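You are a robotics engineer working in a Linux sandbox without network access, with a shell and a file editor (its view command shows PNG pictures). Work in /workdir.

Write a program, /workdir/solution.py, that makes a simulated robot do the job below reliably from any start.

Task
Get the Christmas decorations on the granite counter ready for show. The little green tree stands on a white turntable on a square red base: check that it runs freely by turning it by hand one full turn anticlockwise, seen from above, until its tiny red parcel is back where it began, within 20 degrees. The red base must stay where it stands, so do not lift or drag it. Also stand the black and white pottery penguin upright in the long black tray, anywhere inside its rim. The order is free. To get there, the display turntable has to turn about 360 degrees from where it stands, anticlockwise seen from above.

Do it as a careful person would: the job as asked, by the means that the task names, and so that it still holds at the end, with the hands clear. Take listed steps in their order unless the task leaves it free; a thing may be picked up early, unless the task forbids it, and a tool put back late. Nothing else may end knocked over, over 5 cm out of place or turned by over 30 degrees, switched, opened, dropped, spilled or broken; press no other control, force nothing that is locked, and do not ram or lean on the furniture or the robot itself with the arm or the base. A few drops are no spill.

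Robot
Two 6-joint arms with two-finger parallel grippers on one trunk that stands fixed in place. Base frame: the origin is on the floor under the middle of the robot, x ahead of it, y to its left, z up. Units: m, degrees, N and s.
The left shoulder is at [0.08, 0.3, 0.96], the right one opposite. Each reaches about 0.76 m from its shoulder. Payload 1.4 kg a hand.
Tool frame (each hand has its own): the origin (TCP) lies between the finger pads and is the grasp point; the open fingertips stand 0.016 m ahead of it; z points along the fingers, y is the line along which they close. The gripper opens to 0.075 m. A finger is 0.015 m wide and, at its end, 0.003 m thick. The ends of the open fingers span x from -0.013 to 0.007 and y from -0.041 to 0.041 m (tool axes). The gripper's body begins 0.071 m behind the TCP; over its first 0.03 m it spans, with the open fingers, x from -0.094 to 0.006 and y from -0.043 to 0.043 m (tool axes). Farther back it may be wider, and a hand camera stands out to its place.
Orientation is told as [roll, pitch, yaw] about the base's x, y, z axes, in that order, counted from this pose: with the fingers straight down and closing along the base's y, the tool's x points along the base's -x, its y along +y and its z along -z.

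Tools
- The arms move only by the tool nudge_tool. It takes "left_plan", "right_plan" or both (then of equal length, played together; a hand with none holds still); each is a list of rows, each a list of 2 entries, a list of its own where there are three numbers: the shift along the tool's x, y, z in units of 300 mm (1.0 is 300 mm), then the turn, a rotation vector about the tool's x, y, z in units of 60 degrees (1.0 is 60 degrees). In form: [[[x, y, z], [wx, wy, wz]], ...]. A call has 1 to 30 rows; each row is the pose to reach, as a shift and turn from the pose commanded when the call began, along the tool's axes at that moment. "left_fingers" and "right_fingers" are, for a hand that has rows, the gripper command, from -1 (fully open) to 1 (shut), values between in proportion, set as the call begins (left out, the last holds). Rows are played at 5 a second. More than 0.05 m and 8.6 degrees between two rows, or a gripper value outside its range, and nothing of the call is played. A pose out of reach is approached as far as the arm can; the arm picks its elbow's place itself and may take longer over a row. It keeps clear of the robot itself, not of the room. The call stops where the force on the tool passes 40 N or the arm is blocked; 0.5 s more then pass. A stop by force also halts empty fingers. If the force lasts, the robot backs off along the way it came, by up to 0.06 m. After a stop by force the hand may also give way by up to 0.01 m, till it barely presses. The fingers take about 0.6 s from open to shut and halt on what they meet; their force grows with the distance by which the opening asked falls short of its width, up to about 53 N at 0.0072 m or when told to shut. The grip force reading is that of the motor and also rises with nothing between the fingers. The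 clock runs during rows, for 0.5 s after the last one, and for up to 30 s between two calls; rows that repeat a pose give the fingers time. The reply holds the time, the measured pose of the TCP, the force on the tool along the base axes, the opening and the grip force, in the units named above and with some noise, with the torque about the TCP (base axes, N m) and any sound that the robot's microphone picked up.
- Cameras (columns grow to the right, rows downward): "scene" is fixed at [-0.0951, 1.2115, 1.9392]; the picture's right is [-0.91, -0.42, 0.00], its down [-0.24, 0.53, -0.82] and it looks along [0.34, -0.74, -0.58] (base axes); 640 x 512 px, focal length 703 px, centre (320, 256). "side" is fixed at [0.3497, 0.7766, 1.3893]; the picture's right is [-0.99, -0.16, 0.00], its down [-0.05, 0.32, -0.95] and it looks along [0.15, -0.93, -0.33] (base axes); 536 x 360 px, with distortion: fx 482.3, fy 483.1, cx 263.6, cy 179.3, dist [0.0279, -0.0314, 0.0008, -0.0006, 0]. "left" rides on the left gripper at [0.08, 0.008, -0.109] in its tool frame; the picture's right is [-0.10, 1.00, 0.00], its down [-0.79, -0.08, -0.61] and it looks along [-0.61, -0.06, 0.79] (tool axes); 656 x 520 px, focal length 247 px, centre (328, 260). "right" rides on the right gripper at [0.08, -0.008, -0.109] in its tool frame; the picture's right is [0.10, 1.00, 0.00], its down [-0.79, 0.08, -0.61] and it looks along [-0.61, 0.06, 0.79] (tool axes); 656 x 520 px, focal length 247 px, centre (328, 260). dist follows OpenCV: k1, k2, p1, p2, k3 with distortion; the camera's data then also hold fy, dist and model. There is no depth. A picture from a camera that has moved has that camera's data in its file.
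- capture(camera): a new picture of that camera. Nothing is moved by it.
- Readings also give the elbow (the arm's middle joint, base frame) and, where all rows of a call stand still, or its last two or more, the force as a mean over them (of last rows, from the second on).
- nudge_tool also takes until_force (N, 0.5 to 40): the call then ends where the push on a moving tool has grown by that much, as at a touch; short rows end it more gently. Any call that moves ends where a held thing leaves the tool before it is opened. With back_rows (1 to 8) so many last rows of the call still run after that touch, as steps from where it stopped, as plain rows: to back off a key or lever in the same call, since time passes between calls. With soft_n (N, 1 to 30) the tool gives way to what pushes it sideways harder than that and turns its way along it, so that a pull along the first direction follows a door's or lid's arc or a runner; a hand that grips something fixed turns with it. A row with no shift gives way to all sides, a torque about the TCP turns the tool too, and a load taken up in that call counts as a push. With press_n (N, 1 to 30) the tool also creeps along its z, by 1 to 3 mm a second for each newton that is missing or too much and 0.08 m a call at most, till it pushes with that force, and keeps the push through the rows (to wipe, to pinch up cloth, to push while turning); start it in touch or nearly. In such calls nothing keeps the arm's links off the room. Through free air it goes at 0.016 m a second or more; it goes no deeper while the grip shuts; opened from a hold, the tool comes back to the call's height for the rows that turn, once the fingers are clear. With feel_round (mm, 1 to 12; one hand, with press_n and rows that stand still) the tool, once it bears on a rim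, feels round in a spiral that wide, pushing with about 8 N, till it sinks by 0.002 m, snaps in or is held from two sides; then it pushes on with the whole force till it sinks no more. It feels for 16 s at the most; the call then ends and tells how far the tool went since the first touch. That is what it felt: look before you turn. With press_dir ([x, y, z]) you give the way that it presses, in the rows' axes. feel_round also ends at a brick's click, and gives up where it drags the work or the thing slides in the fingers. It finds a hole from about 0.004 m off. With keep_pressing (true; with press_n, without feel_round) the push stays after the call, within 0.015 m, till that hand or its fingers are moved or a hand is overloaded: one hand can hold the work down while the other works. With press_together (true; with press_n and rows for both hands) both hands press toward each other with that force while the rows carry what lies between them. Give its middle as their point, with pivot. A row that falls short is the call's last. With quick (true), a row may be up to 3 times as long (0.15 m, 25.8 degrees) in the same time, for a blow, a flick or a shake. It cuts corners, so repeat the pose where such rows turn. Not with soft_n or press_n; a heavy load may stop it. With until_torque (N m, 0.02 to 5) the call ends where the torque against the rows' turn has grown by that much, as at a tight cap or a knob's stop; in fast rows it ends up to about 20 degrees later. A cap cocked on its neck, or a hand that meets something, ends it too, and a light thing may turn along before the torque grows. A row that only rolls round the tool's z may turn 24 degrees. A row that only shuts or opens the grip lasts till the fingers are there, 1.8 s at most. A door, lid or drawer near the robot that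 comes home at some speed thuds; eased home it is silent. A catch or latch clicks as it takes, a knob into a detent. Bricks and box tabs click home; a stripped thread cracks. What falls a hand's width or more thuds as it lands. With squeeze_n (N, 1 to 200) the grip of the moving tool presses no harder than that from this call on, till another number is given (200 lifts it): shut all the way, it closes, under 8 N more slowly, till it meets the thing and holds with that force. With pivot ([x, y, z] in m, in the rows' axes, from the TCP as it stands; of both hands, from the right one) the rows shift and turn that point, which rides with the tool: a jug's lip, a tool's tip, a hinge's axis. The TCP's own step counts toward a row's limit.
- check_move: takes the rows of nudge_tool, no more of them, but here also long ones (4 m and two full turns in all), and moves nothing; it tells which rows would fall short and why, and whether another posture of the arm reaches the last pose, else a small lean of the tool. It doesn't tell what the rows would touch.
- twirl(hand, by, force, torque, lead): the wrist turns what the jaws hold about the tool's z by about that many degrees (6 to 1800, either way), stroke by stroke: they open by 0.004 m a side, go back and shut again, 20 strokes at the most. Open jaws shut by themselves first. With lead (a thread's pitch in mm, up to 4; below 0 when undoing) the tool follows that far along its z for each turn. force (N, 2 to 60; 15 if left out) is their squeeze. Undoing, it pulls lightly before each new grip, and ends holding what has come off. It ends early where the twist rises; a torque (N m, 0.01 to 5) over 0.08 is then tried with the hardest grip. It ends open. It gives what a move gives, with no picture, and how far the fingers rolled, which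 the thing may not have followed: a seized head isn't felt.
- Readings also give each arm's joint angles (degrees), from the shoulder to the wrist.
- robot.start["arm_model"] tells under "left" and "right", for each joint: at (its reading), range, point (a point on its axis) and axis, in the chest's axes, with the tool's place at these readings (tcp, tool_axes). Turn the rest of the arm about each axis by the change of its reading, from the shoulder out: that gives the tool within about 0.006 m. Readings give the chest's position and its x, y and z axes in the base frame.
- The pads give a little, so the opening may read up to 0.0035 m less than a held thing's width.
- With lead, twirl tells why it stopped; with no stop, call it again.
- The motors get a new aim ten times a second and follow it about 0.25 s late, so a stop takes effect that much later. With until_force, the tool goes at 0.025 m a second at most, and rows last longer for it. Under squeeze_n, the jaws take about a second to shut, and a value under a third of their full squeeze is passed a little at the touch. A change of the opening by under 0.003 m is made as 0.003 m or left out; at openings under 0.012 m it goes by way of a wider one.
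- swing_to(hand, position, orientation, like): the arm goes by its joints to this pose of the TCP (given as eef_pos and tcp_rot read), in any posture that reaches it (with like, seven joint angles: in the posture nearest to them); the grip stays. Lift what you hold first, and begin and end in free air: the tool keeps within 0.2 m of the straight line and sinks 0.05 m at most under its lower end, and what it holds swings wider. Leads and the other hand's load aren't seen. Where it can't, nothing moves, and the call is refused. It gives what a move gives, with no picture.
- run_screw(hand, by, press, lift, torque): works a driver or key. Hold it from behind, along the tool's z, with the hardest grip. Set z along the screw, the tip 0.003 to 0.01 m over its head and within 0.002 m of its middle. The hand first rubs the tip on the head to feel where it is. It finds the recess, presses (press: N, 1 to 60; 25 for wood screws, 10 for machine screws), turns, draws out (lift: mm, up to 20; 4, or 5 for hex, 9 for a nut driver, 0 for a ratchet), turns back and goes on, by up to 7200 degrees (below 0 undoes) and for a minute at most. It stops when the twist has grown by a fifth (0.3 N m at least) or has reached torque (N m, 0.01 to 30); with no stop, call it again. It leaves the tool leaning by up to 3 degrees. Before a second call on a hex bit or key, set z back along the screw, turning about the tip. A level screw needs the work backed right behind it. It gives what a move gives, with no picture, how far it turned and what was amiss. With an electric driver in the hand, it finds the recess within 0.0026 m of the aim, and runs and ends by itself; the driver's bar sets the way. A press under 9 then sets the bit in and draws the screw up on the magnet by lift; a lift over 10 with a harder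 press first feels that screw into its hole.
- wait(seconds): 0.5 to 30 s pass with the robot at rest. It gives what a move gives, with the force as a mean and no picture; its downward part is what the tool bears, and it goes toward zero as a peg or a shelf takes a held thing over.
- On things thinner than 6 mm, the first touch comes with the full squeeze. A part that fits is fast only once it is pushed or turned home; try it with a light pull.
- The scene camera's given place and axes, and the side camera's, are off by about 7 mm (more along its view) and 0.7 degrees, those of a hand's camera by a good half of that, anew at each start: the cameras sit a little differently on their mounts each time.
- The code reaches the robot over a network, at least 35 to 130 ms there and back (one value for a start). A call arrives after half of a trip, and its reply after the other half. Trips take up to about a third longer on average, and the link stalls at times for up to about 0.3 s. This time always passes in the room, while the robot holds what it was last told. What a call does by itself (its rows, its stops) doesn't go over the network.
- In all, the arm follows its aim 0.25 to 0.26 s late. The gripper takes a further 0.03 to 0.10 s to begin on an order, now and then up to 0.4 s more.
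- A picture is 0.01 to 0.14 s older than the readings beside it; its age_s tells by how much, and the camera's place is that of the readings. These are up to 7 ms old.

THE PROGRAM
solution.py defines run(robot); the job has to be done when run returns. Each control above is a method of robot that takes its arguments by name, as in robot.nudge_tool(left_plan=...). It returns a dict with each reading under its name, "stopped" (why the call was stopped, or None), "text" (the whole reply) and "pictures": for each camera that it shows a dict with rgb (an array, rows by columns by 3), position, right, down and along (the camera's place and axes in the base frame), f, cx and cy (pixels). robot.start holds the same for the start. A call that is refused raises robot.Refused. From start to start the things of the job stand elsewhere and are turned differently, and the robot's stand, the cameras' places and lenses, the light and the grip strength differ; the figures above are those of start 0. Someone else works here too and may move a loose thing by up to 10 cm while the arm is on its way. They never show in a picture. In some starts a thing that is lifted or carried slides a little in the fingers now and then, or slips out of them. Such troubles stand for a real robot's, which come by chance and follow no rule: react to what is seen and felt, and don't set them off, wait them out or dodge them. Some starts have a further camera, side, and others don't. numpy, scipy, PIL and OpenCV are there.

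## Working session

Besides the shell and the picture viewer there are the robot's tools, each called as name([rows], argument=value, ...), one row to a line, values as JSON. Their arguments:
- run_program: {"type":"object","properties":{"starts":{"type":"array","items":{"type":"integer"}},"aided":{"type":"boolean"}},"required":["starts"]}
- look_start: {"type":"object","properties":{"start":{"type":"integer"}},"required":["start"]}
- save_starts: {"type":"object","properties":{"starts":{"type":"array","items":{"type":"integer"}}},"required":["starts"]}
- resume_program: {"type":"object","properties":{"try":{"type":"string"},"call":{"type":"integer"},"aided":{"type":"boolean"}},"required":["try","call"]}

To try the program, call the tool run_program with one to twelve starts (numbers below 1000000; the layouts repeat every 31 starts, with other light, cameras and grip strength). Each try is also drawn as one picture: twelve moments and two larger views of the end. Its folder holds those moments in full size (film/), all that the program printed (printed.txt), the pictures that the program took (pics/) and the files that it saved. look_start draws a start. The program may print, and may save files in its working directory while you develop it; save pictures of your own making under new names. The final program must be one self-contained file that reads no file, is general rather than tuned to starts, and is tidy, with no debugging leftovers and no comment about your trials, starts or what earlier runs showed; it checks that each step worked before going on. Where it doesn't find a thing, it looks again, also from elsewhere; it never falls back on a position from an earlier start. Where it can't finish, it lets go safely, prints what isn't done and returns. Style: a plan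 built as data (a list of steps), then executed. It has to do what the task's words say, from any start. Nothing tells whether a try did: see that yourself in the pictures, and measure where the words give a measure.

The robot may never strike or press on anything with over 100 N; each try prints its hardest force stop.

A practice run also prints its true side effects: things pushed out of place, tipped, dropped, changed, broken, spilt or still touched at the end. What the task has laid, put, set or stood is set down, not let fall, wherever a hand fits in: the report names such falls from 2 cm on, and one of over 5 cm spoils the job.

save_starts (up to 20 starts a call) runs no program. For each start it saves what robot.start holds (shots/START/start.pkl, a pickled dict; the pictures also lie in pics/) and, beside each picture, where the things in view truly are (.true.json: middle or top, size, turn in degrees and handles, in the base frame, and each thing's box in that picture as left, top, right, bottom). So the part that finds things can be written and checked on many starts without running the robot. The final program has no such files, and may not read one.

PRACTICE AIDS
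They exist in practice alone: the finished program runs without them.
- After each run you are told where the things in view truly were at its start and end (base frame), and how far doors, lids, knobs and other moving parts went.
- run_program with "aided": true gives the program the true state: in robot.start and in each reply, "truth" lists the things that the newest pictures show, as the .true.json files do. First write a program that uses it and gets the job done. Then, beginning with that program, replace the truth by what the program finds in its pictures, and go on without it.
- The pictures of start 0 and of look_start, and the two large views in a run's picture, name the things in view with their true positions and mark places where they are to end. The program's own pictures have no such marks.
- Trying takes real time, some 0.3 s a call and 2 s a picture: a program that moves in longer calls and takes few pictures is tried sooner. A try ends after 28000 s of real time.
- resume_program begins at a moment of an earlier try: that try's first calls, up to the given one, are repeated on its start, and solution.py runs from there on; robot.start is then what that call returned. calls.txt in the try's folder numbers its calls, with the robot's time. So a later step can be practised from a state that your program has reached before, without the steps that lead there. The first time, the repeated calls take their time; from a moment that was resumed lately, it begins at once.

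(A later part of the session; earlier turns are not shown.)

run_program(starts=[289,290,291,292,293,294,295,296,297,298,299,300])

```text
start 289: the program ran to its end; ended at 230 s after 92 calls; force stops 0; side effects: none; picture: runs/099_start289/film.png
truly, at the start (base frame, m): display turntable middle [0.55, 0.268, 1.014], turned to 0.0 degrees (shut 0.0, open 360.0); pottery penguin middle [0.686, -0.007, 0.994], turned 142.0 degrees; black tray top [0.545, -0.06, 0.938], turned -94.0 degrees; left stocking holder middle [0.245, -0.49, 0.893], turned -90.0 degrees; turning display switch middle [0.545, 0.332, 0.958], slid to 0.0 (shut 0.0, open 0.01); turning tree display middle [0.55, 0.269, 0.959], turned -90.0 degrees; stocking loop middle [0.21, -0.491, 0.844], turned -91.0 degrees; long black tray middle [0.545, -0.06, 0.945], turned -94.0 degrees; tall cookie tin middle [0.6, 0.514, 1.048], turned -90.0 degrees; left christmas stocking middle [0.212, -0.488, 0.558], its own corners [[0.249, -0.392, 0.457], [0.196, -0.53, 0.342], [0.167, -0.602, 0.735], [0.212, -0.488, 0.821]], 20% lying open; near cupboard left door middle [0.493, 0.448, 0.509], turned to 0.0 degrees (shut 0.0, open 88.0)
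truly, at the end (base frame, m): display turntable middle [0.551, 0.268, 1.014], turned to 359.8 degrees (shut 0.0, open 360.0); pottery penguin middle [0.56, 0.042, 0.998], turned 139.0 degrees; black tray top [0.545, -0.06, 0.938], turned -94.0 degrees; turning tree display middle [0.551, 0.268, 0.959], turned -89.0 degrees; turning display switch middle [0.545, 0.331, 0.958], slid to 0.0 (shut 0.0, open 0.01); long black tray middle [0.545, -0.06, 0.945], turned -94.0 degrees; left stocking holder middle [0.245, -0.49, 0.893], turned -90.0 degrees; stocking loop middle [0.21, -0.491, 0.844], turned -91.0 degrees; tall cookie tin middle [0.6, 0.514, 1.048], turned -90.0 degrees; cookie tin lid middle [0.6, 0.514, 1.155], turned -90.0 degrees
truly, parts that move: display turntable turns from 0 (shut) to 360 (open) degrees: 0 at the start, -1.1 to 359.9 on the way, 359.8 at the end; turning display switch slides from 0 (shut) to 10 (open) mm: 0 at the start, 0 to 0 on the way, 0 at the end; near cupboard left door turns from 0 (shut) to 88 (open) degrees: 0 at the start, 0 to 0 on the way, 0 at the end
The turntable has turned by 359 degrees, and its base has shifted by 2 mm.
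The penguin stands in the tray, 4 mm from its middle line.

start 290: the program ran to its end; ended at 195 s after 77 calls; force stops 0; side effects: none; picture: runs/099_start290/film.png
truly, at the start (base frame, m): display turntable middle [0.55, 0.069, 1.014], turned to 0.0 degrees (shut 0.0, open 360.0); pottery penguin middle [0.673, -0.154, 0.994], turned -163.0 degrees; black tray top [0.55, -0.245, 0.938], turned -90.0 degrees; long black tray middle [0.55, -0.245, 0.945], turned -90.0 degrees; turning display switch middle [0.545, 0.133, 0.958], slid to 0.0 (shut 0.0, open 0.01); tall cookie tin middle [0.6, 0.315, 1.048], turned -90.0 degrees; turning tree display middle [0.55, 0.07, 0.959], turned -90.0 degrees; cookie tin lid middle [0.6, 0.315, 1.155], turned -90.0 degrees; near cupboard right door middle [0.493, -0.27, 0.509], turned to 0.0 degrees (shut 0.0, open 88.0); near cupboard left door middle [0.493, 0.248, 0.509], turned to 0.0 degrees (shut 0.0, open 88.0)
truly, at the end (base frame, m): display turntable middle [0.551, 0.07, 1.014], turned to 358.6 degrees (shut 0.0, open 360.0); pottery penguin middle [0.552, -0.154, 0.998], turned -161.0 degrees; black tray top [0.55, -0.245, 0.938], turned -90.0 degrees; long black tray middle [0.55, -0.245, 0.945], turned -90.0 degrees; tall cookie tin middle [0.6, 0.315, 1.048], turned -90.0 degrees; turning tree display middle [0.55, 0.07, 0.959], turned -90.0 degrees; cookie tin lid middle [0.6, 0.315, 1.155], turned -90.0 degrees
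truly, parts that move: display turntable turns from 0 (shut) to 360 (open) degrees: 0 at the start, 0 to 358.6 on the way, 358.6 at the end; turning display switch slides from 0 (shut) to 10 (open) mm: 0 at the start, 0 to 0 on the way, 0 at the end; near cupboard right door turns from 0 (shut) to 88 (open) degrees: 0 at the start, 0 to 0 on the way, 0 at the end; near cupboard left door turns from 0 (shut) to 88 (open) degrees: 0 at the start, 0 to 0 on the way, 0 at the end
The turntable has turned by 358 degrees, and its base has shifted by 2 mm.
The penguin stands in the tray, 1 mm from its middle line.

start 291: the program ran to its end; ended at 247 s after 90 calls; force stops 0; side effects: none; picture: runs/099_start291/film.png
truly, at the start (base frame, m): display turntable middle [0.55, 0.09, 1.014], turned to 0.0 degrees (shut 0.0, open 360.0); pottery penguin middle [0.685, -0.123, 0.994], turned -77.0 degrees; black tray top [0.55, -0.224, 0.938], turned -90.0 degrees; long black tray middle [0.55, -0.224, 0.945], turned -90.0 degrees; turning display switch middle [0.545, 0.154, 0.958], slid to 0.0 (shut 0.0, open 0.01); turning tree display middle [0.55, 0.091, 0.959], turned -90.0 degrees; tall cookie tin middle [0.6, 0.336, 1.048], turned -90.0 degrees; cookie tin lid middle [0.6, 0.336, 1.155], turned -90.0 degrees; near cupboard right door middle [0.493, -0.27, 0.509], turned to 0.0 degrees (shut 0.0, open 88.0); near cupboard left door middle [0.493, 0.248, 0.509], turned to 0.0 degrees (shut 0.0, open 88.0)
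truly, at the end (base frame, m): display turntable middle [0.551, 0.09, 1.014], turned to 360.9 degrees (shut 0.0, open 360.0); pottery penguin middle [0.548, -0.171, 0.998], turned -84.0 degrees; black tray top [0.55, -0.224, 0.938], turned -90.0 degrees; long black tray middle [0.55, -0.224, 0.945], turned -90.0 degrees; turning display switch middle [0.545, 0.154, 0.958], slid to 0.0 (shut 0.0, open 0.01); tall cookie tin middle [0.6, 0.336, 1.048], turned -90.0 degrees; turning tree display middle [0.55, 0.091, 0.959], turned -90.0 degrees; cookie tin lid middle [0.6, 0.336, 1.155], turned -90.0 degrees
truly, parts that move: display turntable turns from 0 (shut) to 360 (open) degrees: 0 at the start, 0 to 360.9 on the way, 360.9 at the end; turning display switch slides from 0 (shut) to 10 (open) mm: 0 at the start, 0 to 0 on the way, 0 at the end; near cupboard right door turns from 0 (shut) to 88 (open) degrees: 0 at the start, 0 to 0 on the way, 0 at the end; near cupboard left door turns from 0 (shut) to 88 (open) degrees: 0 at the start, 0 to 0 on the way, 0 at the end
The turntable has turned by 360 degrees, and its base has shifted by 2 mm.
Approach: the penguin is no longer where it stood.
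The penguin stands in the tray, 1 mm from its middle line.

start 292: the program ran to its end; ended at 213 s after 79 calls; force stops 0; side effects: none; picture: runs/099_start292/film.png
truly, at the start (base frame, m): display turntable middle [0.6, 0.289, 1.014], turned to 0.0 degrees (shut 0.0, open 360.0); pottery penguin middle [0.721, 0.054, 0.994], turned -89.0 degrees; black tray top [0.588, -0.1, 0.938], turned 89.0 degrees; turning tree display middle [0.6, 0.29, 0.959], turned -90.0 degrees; turning display switch middle [0.595, 0.353, 0.958], slid to 0.0 (shut 0.0, open 0.01); left stocking holder middle [0.295, -0.54, 0.893], turned -90.0 degrees; stocking loop middle [0.26, -0.541, 0.844], turned -91.0 degrees; long black tray middle [0.588, -0.1, 0.945], turned 89.0 degrees; large pine cone middle [0.445, -0.585, 1.011], turned -90.0 degrees; tall cookie tin middle [0.65, 0.535, 1.048], turned -90.0 degrees; television power button middle [0.573, -0.58, 1.119], slid to -0.0 (shut 0.0, open 0.002); left christmas stocking middle [0.262, -0.538, 0.558], its own corners [[0.299, -0.442, 0.457], [0.246, -0.58, 0.342], [0.217, -0.652, 0.735], [0.262, -0.538, 0.821]], 20% lying open; near cupboard left door middle [0.543, 0.398, 0.509], turned to 0.0 degrees (shut 0.0, open 88.0); near cupboard right door middle [0.543, -0.12, 0.509], turned to 0.0 degrees (shut 0.0, open 88.0); cookie tin lid middle [0.65, 0.535, 1.155], turned -90.0 degrees
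truly, at the end (base frame, m): display turntable middle [0.601, 0.289, 1.014], turned to 363.4 degrees (shut 0.0, open 360.0); pottery penguin middle [0.587, 0.01, 0.998], turned -87.0 degrees; black tray top [0.588, -0.1, 0.938], turned 89.0 degrees; turning tree display middle [0.6, 0.29, 0.959], turned -90.0 degrees; turning display switch middle [0.595, 0.353, 0.958], slid to 0.0 (shut 0.0, open 0.01); long black tray middle [0.588, -0.1, 0.945], turned 89.0 degrees; left stocking holder middle [0.295, -0.54, 0.893], turned -90.0 degrees; stocking loop middle [0.26, -0.541, 0.844], turned -91.0 degrees; large pine cone middle [0.445, -0.585, 1.011], turned -90.0 degrees; tall cookie tin middle [0.65, 0.535, 1.048], turned -90.0 degrees
truly, parts that move: display turntable turns from 0 (shut) to 360 (open) degrees: 0 at the start, 0 to 363.5 on the way, 363.4 at the end; turning display switch slides from 0 (shut) to 10 (open) mm: 0 at the start, 0 to 0 on the way, 0 at the end; television power button slides from 0 (shut) to 2 (open) mm: -0 at the start, -0 to -0 on the way, -0 at the end; near cupboard left door turns from 0 (shut) to 88 (open) degrees: 0 at the start, 0 to 0 on the way, 0 at the end; near cupboard right door turns from 0 (shut) to 88 (open) degrees: 0 at the start, 0 to 0 on the way, 0 at the end
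The turntable has turned by 363 degrees, and its base has shifted by 2 mm.
The penguin stands in the tray, 2 mm from its middle line.

start 293: the program ran to its end; ended at 236 s after 95 calls; force stops 0; side effects: none; picture: runs/099_start293/film.png
truly, at the start (base frame, m): display turntable middle [0.55, 0.327, 1.014], turned to 0.0 degrees (shut 0.0, open 360.0); pottery penguin middle [0.686, 0.021, 0.994], turned 72.0 degrees; black tray top [0.541, 0.051, 0.938], turned 94.0 degrees; left stocking holder middle [0.245, -0.49, 0.893], turned -90.0 degrees; turning tree display middle [0.55, 0.328, 0.959], turned -90.0 degrees; turning display switch middle [0.545, 0.391, 0.958], slid to 0.0 (shut 0.0, open 0.01); long black tray middle [0.541, 0.051, 0.945], turned 94.0 degrees; left christmas stocking middle [0.212, -0.488, 0.558], its own corners [[0.249, -0.392, 0.457], [0.196, -0.53, 0.342], [0.167, -0.602, 0.735], [0.212, -0.488, 0.821]], 20% lying open; tall cookie tin middle [0.6, 0.573, 1.048], turned -90.0 degrees
truly, at the end (base frame, m): display turntable middle [0.551, 0.33, 1.014], turned to 359.8 degrees (shut 0.0, open 360.0); pottery penguin middle [0.547, 0.048, 0.998], turned 72.0 degrees; black tray top [0.541, 0.051, 0.938], turned 94.0 degrees; turning tree display middle [0.55, 0.331, 0.959], turned -90.0 degrees; turning display switch middle [0.545, 0.394, 0.958], slid to 0.0 (shut 0.0, open 0.01); left stocking holder middle [0.245, -0.49, 0.893], turned -90.0 degrees; long black tray middle [0.541, 0.051, 0.945], turned 94.0 degrees; stocking loop middle [0.21, -0.491, 0.844], turned -91.0 degrees; tall cookie tin middle [0.6, 0.573, 1.048], turned -90.0 degrees; cookie tin lid middle [0.6, 0.573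, 1.155], turned -90.0 degrees
truly, parts that move: display turntable turns from 0 (shut) to 360 (open) degrees: 0 at the start, 0 to 366.2 on the way, 359.8 at the end; turning display switch slides from 0 (shut) to 10 (open) mm: 0 at the start, 0 to 0 on the way, 0 at the end
The turntable has turned by 360 degrees, and its base has shifted by 2 mm.
The penguin stands in the tray, 2 mm from its middle line.

start 294: the program ran to its end; ended at 685 s after 184 calls; force stops 0; side effects: none; picture: runs/099_start294/film.png
truly, at the start (base frame, m): display turntable middle [0.55, 0.321, 1.014], turned to 0.0 degrees (shut 0.0, open 360.0); pottery penguin middle [0.678, -0.039, 0.994], turned -47.0 degrees; black tray top [0.55, 0.007, 0.938], turned -90.0 degrees; left stocking holder middle [0.245, -0.54, 0.893], turned -90.0 degrees; turning tree display middle [0.55, 0.322, 0.959], turned -90.0 degrees; turning display switch middle [0.545, 0.385, 0.958], slid to 0.0 (shut 0.0, open 0.01); long black tray middle [0.55, 0.007, 0.945], turned -90.0 degrees; left christmas stocking middle [0.212, -0.538, 0.558], its own corners [[0.249, -0.442, 0.457], [0.196, -0.58, 0.342], [0.167, -0.652, 0.735], [0.212, -0.538, 0.821]], 20% lying open; tall cookie tin middle [0.6, 0.567, 1.048], turned -90.0 degrees; near cupboard left door middle [0.493, 0.398, 0.509], turned to 0.0 degrees (shut 0.0, open 88.0)
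truly, at the end (base frame, m): display turntable middle [0.55, 0.32, 1.014], turned to 360.4 degrees (shut 0.0, open 360.0); pottery penguin middle [0.557, -0.058, 0.998], turned -58.0 degrees; black tray top [0.55, 0.007, 0.938], turned -90.0 degrees; turning tree display middle [0.55, 0.321, 0.959], turned -89.0 degrees; turning display switch middle [0.544, 0.384, 0.958], slid to 0.0 (shut 0.0, open 0.01); long black tray middle [0.55, 0.007, 0.945], turned -90.0 degrees; left stocking holder middle [0.245, -0.54, 0.893], turned -90.0 degrees; tall cookie tin middle [0.6, 0.567, 1.048], turned -90.0 degrees; cookie tin lid middle [0.6, 0.567, 1.155], turned -90.0 degrees
truly, parts that move: display turntable turns from 0 (shut) to 360 (open) degrees: 0 at the start, -0.4 to 360.4 on the way, 360.4 at the end; turning display switch slides from 0 (shut) to 10 (open) mm: 0 at the start, 0 to 0 on the way, 0 at the end; near cupboard left door turns from 0 (shut) to 88 (open) degrees: 0 at the start, 0 to 0 on the way, 0 at the end
The turntable has turned by 361 degrees, and its base has shifted by 2 mm.
Approach: the penguin is no longer where it stood.
Approach: the penguin is out of the left arm's reach.
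Approach: the penguin is out of the left arm's reach.
Approach: the penguin is out of the left arm's reach.
Reach head: the penguin is no longer where it stood.
Reach head: the penguin is no longer where it stood.
Approach: the penguin is out of the left arm's reach.
The penguin stands in the tray, 7 mm from its middle line.

start 295: the program ran to its end; ended at 278 s after 95 calls; force stops 0; side effects: none; picture: runs/099_start295/film.png
truly, at the start (base frame, m): display turntable middle [0.55, 0.271, 1.014], turned to 0.0 degrees (shut 0.0, open 360.0); pottery penguin middle [0.668, 0.09, 0.994], turned -9.0 degrees; black tray top [0.55, -0.043, 0.938], turned -90.0 degrees; left stocking holder middle [0.245, -0.54, 0.893], turned -90.0 degrees; turning display switch middle [0.545, 0.335, 0.958], slid to 0.0 (shut 0.0, open 0.01); turning tree display middle [0.55, 0.272, 0.959], turned -90.0 degrees; stocking loop middle [0.21, -0.541, 0.844], turned -91.0 degrees; long black tray middle [0.55, -0.043, 0.945], turned -90.0 degrees; tall cookie tin middle [0.6, 0.517, 1.048], turned -90.0 degrees; left christmas stocking middle [0.212, -0.538, 0.558], its own corners [[0.249, -0.442, 0.457], [0.196, -0.58, 0.342], [0.167, -0.652, 0.735], [0.212, -0.538, 0.821]], 20% lying open; near cupboard left door middle [0.493, 0.398, 0.509], turned to 0.0 degrees (shut 0.0, open 88.0)
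truly, at the end (base frame, m): display turntable middle [0.55, 0.27, 1.014], turned to 363.5 degrees (shut 0.0, open 360.0); pottery penguin middle [0.555, 0.062, 0.998], turned -10.0 degrees; black tray top [0.55, -0.043, 0.938], turned -90.0 degrees; turning tree display middle [0.549, 0.271, 0.959], turned -90.0 degrees; turning display switch middle [0.544, 0.334, 0.958], slid to 0.0 (shut 0.0, open 0.01); long black tray middle [0.55, -0.043, 0.945], turned -90.0 degrees; left stocking holder middle [0.245, -0.54, 0.893], turned -90.0 degrees; stocking loop middle [0.21, -0.541, 0.844], turned -91.0 degrees; tall cookie tin middle [0.6, 0.517, 1.048], turned -90.0 degrees; cookie tin lid middle [0.6, 0.517, 1.155], turned -90.0 degrees
truly, parts that move: display turntable turns from 0 (shut) to 360 (open) degrees: 0 at the start, 0 to 363.5 on the way, 363.5 at the end; turning display switch slides from 0 (shut) to 10 (open) mm: 0 at the start, 0 to 0 on the way, 0 at the end; near cupboard left door turns from 0 (shut) to 88 (open) degrees: 0 at the start, 0 to 0 on the way, 0 at the end
The turntable has turned by 363 degrees, and its base has shifted by 3 mm.
Approach: the penguin is no longer where it stood.
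The penguin stands in the tray, 4 mm from its middle line.

start 296: the program ran to its end; ended at 201 s after 81 calls; force stops 0; side effects: none; picture: runs/099_start296/film.png
truly, at the start (base frame, m): display turntable middle [0.55, 0.177, 1.014], turned to 0.0 degrees (shut 0.0, open 360.0); pottery penguin middle [0.648, -0.118, 0.994], turned -120.0 degrees; black tray top [0.55, -0.137, 0.938], turned -90.0 degrees; left stocking holder middle [0.245, -0.54, 0.893], turned -90.0 degrees; turning display switch middle [0.545, 0.241, 0.958], slid to 0.0 (shut 0.0, open 0.01); turning tree display middle [0.55, 0.178, 0.959], turned -90.0 degrees; long black tray middle [0.55, -0.137, 0.945], turned -90.0 degrees; large pine cone middle [0.395, -0.585, 1.011], turned -90.0 degrees; tall cookie tin middle [0.6, 0.423, 1.048], turned -90.0 degrees; left christmas stocking middle [0.212, -0.538, 0.558], its own corners [[0.249, -0.442, 0.457], [0.196, -0.58, 0.342], [0.167, -0.652, 0.735], [0.212, -0.538, 0.821]], 20% lying open; cookie tin lid middle [0.6, 0.423, 1.155], turned -90.0 degrees; near cupboard left door middle [0.493, 0.398, 0.509], turned to 0.0 degrees (shut 0.0, open 88.0)
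truly, at the end (base frame, m): display turntable middle [0.551, 0.177, 1.014], turned to 362.0 degrees (shut 0.0, open 360.0); pottery penguin middle [0.548, -0.127, 0.998], turned -120.0 degrees; black tray top [0.55, -0.137, 0.938], turned -90.0 degrees; turning display switch middle [0.545, 0.241, 0.958], slid to 0.0 (shut 0.0, open 0.01); long black tray middle [0.55, -0.137, 0.945], turned -90.0 degrees; turning tree display middle [0.55, 0.178, 0.959], turned -90.0 degrees; tall cookie tin middle [0.6, 0.423, 1.048], turned -90.0 degrees; left stocking holder middle [0.245, -0.54, 0.893], turned -90.0 degrees; cookie tin lid middle [0.6, 0.423, 1.155], turned -90.0 degrees; large pine cone middle [0.395, -0.585, 1.011], turned -90.0 degrees
truly, parts that move: display turntable turns from 0 (shut) to 360 (open) degrees: 0 at the start, 0 to 362 on the way, 362 at the end; turning display switch slides from 0 (shut) to 10 (open) mm: 0 at the start, 0 to 0 on the way, 0 at the end; near cupboard left door turns from 0 (shut) to 88 (open) degrees: 0 at the start, 0 to 0 on the way, 0 at the end
The turntable has turned by 361 degrees, and its base has shifted by 3 mm.
The penguin stands in the tray, 2 mm from its middle line.

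start 297: the program ran to its end; ended at 210 s after 86 calls; force stops 0; side effects: none; picture: runs/099_start297/film.png
truly, at the start (base frame, m): display turntable middle [0.55, 0.276, 1.014], turned to 0.0 degrees (shut 0.0, open 360.0); pottery penguin middle [0.68, -0.033, 0.994], turned 149.0 degrees; black tray top [0.55, -0.038, 0.938], turned -90.0 degrees; left stocking holder middle [0.245, -0.54, 0.893], turned -90.0 degrees; turning display switch middle [0.545, 0.34, 0.958], slid to 0.0 (shut 0.0, open 0.01); turning tree display middle [0.55, 0.277, 0.959], turned -90.0 degrees; stocking loop middle [0.21, -0.541, 0.844], turned -91.0 degrees; long black tray middle [0.55, -0.038, 0.945], turned -90.0 degrees; left christmas stocking middle [0.212, -0.538, 0.558], its own corners [[0.249, -0.442, 0.457], [0.196, -0.58, 0.342], [0.167, -0.652, 0.735], [0.212, -0.538, 0.821]], 20% lying open; tall cookie tin middle [0.6, 0.522, 1.048], turned -90.0 degrees; near cupboard left door middle [0.493, 0.398, 0.509], turned to 0.0 degrees (shut 0.0, open 88.0)
truly, at the end (base frame, m): display turntable middle [0.551, 0.277, 1.014], turned to 361.6 degrees (shut 0.0, open 360.0); pottery penguin middle [0.559, -0.032, 0.998], turned 149.0 degrees; black tray top [0.55, -0.038, 0.938], turned -90.0 degrees; turning tree display middle [0.55, 0.278, 0.959], turned -90.0 degrees; turning display switch middle [0.546, 0.341, 0.958], slid to -0.0 (shut 0.0, open 0.01); long black tray middle [0.55, -0.038, 0.945], turned -90.0 degrees; left stocking holder middle [0.245, -0.54, 0.893], turned -90.0 degrees; stocking loop middle [0.21, -0.541, 0.844], turned -91.0 degrees; tall cookie tin middle [0.6, 0.522, 1.048], turned -90.0 degrees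; cookie tin lid middle [0.6, 0.522, 1.155], turned -90.0 degrees
truly, parts that move: display turntable turns from 0 (shut) to 360 (open) degrees: 0 at the start, 0 to 361.6 on the way, 361.6 at the end; turning display switch slides from 0 (shut) to 10 (open) mm: 0 at the start, 0 to 0 on the way, -0 at the end; near cupboard left door turns from 0 (shut) to 88 (open) degrees: 0 at the start, 0 to 0 on the way, 0 at the end
The turntable has turned by 362 degrees, and its base has shifted by 2 mm.
The penguin stands in the tray, 4 mm from its middle line.

start 298: the program ran to its end; ended at 250 s after 86 calls; force stops 0; side effects: none; picture: runs/099_start298/film.png
truly, at the start (base frame, m): display turntable middle [0.55, 0.214, 1.014], turned to 0.0 degrees (shut 0.0, open 360.0); pottery penguin middle [0.677, -0.034, 0.994], turned -122.0 degrees; black tray top [0.55, -0.1, 0.938], turned -90.0 degrees; turning display switch middle [0.545, 0.278, 0.958], slid to 0.0 (shut 0.0, open 0.01); turning tree display middle [0.55, 0.215, 0.959], turned -90.0 degrees; left stocking holder middle [0.245, -0.59, 0.893], turned -90.0 degrees; stocking loop middle [0.21, -0.591, 0.844], turned -91.0 degrees; long black tray middle [0.55, -0.1, 0.945], turned -90.0 degrees; tall cookie tin middle [0.6, 0.46, 1.048], turned -90.0 degrees; near cupboard left door middle [0.493, 0.348, 0.509], turned to 0.0 degrees (shut 0.0, open 88.0); cookie tin lid middle [0.6, 0.46, 1.155], turned -90.0 degrees; left christmas stocking middle [0.212, -0.588, 0.558], its own corners [[0.249, -0.492, 0.457], [0.196, -0.63, 0.342], [0.167, -0.702, 0.735], [0.212, -0.588, 0.821]], 20% lying open; near cupboard right door middle [0.493, -0.17, 0.509], turned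 to 0.0 degrees (shut 0.0, open 88.0)
truly, at the end (base frame, m): display turntable middle [0.551, 0.215, 1.014], turned to 363.1 degrees (shut 0.0, open 360.0); pottery penguin middle [0.558, -0.086, 0.998], turned -125.0 degrees; black tray top [0.55, -0.1, 0.938], turned -90.0 degrees; turning display switch middle [0.546, 0.279, 0.958], slid to 0.0 (shut 0.0, open 0.01); turning tree display middle [0.55, 0.216, 0.959], turned -90.0 degrees; long black tray middle [0.55, -0.1, 0.945], turned -90.0 degrees; tall cookie tin middle [0.6, 0.46, 1.048], turned -90.0 degrees; cookie tin lid middle [0.6, 0.46, 1.155], turned -90.0 degrees; left stocking holder middle [0.245, -0.59, 0.893], turned -90.0 degrees; stocking loop middle [0.21, -0.591, 0.844], turned -91.0 degrees
truly, parts that move: display turntable turns from 0 (shut) to 360 (open) degrees: 0 at the start, 0 to 363.1 on the way, 363.1 at the end; turning display switch slides from 0 (shut) to 10 (open) mm: 0 at the start, 0 to 0 on the way, 0 at the end; near cupboard left door turns from 0 (shut) to 88 (open) degrees: 0 at the start, 0 to 0 on the way, 0 at the end; near cupboard right door turns from 0 (shut) to 88 (open) degrees: 0 at the start, 0 to 0 on the way, 0 at the end
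The turntable has turned by 363 degrees, and its base has shifted by 2 mm.
Approach: the penguin is no longer where it stood.
The penguin stands in the tray, 8 mm from its middle line.

start 299: the program ran to its end; ended at 253 s after 87 calls; force stops 0; side effects: none; picture: runs/099_start299/film.png
truly, at the start (base frame, m): display turntable middle [0.55, 0.104, 1.014], turned to 0.0 degrees (shut 0.0, open 360.0); pottery penguin middle [0.689, -0.13, 0.994], turned 46.0 degrees; black tray top [0.55, -0.21, 0.938], turned -90.0 degrees; long black tray middle [0.55, -0.21, 0.945], turned -90.0 degrees; turning tree display middle [0.55, 0.105, 0.959], turned -90.0 degrees; tall cookie tin middle [0.6, 0.35, 1.048], turned -90.0 degrees; left stocking holder middle [0.245, -0.69, 0.893], turned -90.0 degrees; cookie tin lid middle [0.6, 0.35, 1.155], turned -90.0 degrees; stocking loop middle [0.21, -0.691, 0.844], turned -91.0 degrees; near cupboard right door middle [0.493, -0.27, 0.509], turned to 0.0 degrees (shut 0.0, open 88.0); near cupboard left door middle [0.493, 0.248, 0.509], turned to 0.0 degrees (shut 0.0, open 88.0)
truly, at the end (base frame, m): display turntable middle [0.553, 0.106, 1.014], turned to 361.8 degrees (shut 0.0, open 360.0); pottery penguin middle [0.562, -0.155, 0.998], turned 35.0 degrees; long black tray middle [0.55, -0.21, 0.945], turned -90.0 degrees; turning tree display middle [0.552, 0.106, 0.959], turned -90.0 degrees; tall cookie tin middle [0.6, 0.35, 1.048], turned -90.0 degrees; cookie tin lid middle [0.6, 0.35, 1.155], turned -90.0 degrees
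truly, parts that move: display turntable turns from 0 (shut) to 360 (open) degrees: 0 at the start, 0 to 361.8 on the way, 361.8 at the end; near cupboard right door turns from 0 (shut) to 88 (open) degrees: 0 at the start, 0 to 0 on the way, 0 at the end; near cupboard left door turns from 0 (shut) to 88 (open) degrees: 0 at the start, 0 to 0 on the way, 0 at the end; turning display switch slides from 0 (shut) to 10 (open) mm: 0 at the start, 0 to 0 on the way, 0 at the end
The turntable has turned by 360 degrees, and its base has shifted by 0 mm.
Approach: the penguin is no longer where it stood.
The penguin stands in the tray, 9 mm from its middle line.

start 300: the program ran to its end; ended at 268 s after 87 calls; force stops 0; side effects: none; picture: runs/099_start300/film.png
truly, at the start (base frame, m): display turntable middle [0.6, 0.153, 1.014], turned to 0.0 degrees (shut 0.0, open 360.0); pottery penguin middle [0.729, -0.127, 0.994], turned 21.0 degrees; black tray top [0.6, -0.161, 0.938], turned -90.0 degrees; turning display switch middle [0.595, 0.217, 0.958], slid to 0.0 (shut 0.0, open 0.01); long black tray middle [0.6, -0.161, 0.945], turned -90.0 degrees; turning tree display middle [0.6, 0.154, 0.959], turned -90.0 degrees; tall cookie tin middle [0.65, 0.399, 1.048], turned -90.0 degrees; cookie tin lid middle [0.65, 0.399, 1.155], turned -90.0 degrees; near cupboard left door middle [0.543, 0.298, 0.509], turned to 0.0 degrees (shut 0.0, open 88.0); near cupboard right door middle [0.543, -0.22, 0.509], turned to 0.0 degrees (shut 0.0, open 88.0)
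truly, at the end (base frame, m): display turntable middle [0.601, 0.153, 1.014], turned to 360.2 degrees (shut 0.0, open 360.0); pottery penguin middle [0.594, -0.137, 0.998], turned 17.0 degrees; black tray top [0.6, -0.161, 0.938], turned -90.0 degrees; turning display switch middle [0.595, 0.216, 0.958], slid to 0.0 (shut 0.0, open 0.01); long black tray middle [0.6, -0.161, 0.945], turned -90.0 degrees; turning tree display middle [0.601, 0.153, 0.959], turned -90.0 degrees; tall cookie tin middle [0.65, 0.399, 1.048], turned -90.0 degrees; cookie tin lid middle [0.65, 0.399, 1.155], turned -90.0 degrees
truly, parts that move: display turntable turns from 0 (shut) to 360 (open) degrees: 0 at the start, 0 to 360.2 on the way, 360.2 at the end; turning display switch slides from 0 (shut) to 10 (open) mm: 0 at the start, 0 to 0 on the way, 0 at the end; near cupboard left door turns from 0 (shut) to 88 (open) degrees: 0 at the start, 0 to 0 on the way, 0 at the end; near cupboard right door turns from 0 (shut) to 88 (open) degrees: 0 at the start, 0 to 0 on the way, 0 at the end
The turntable has turned by 360 degrees, and its base has shifted by 2 mm.
Approach: the penguin is no longer where it stood.
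Carry: the penguin is not in the fingers.
The penguin stands in the tray, 10 mm from its middle line.
```

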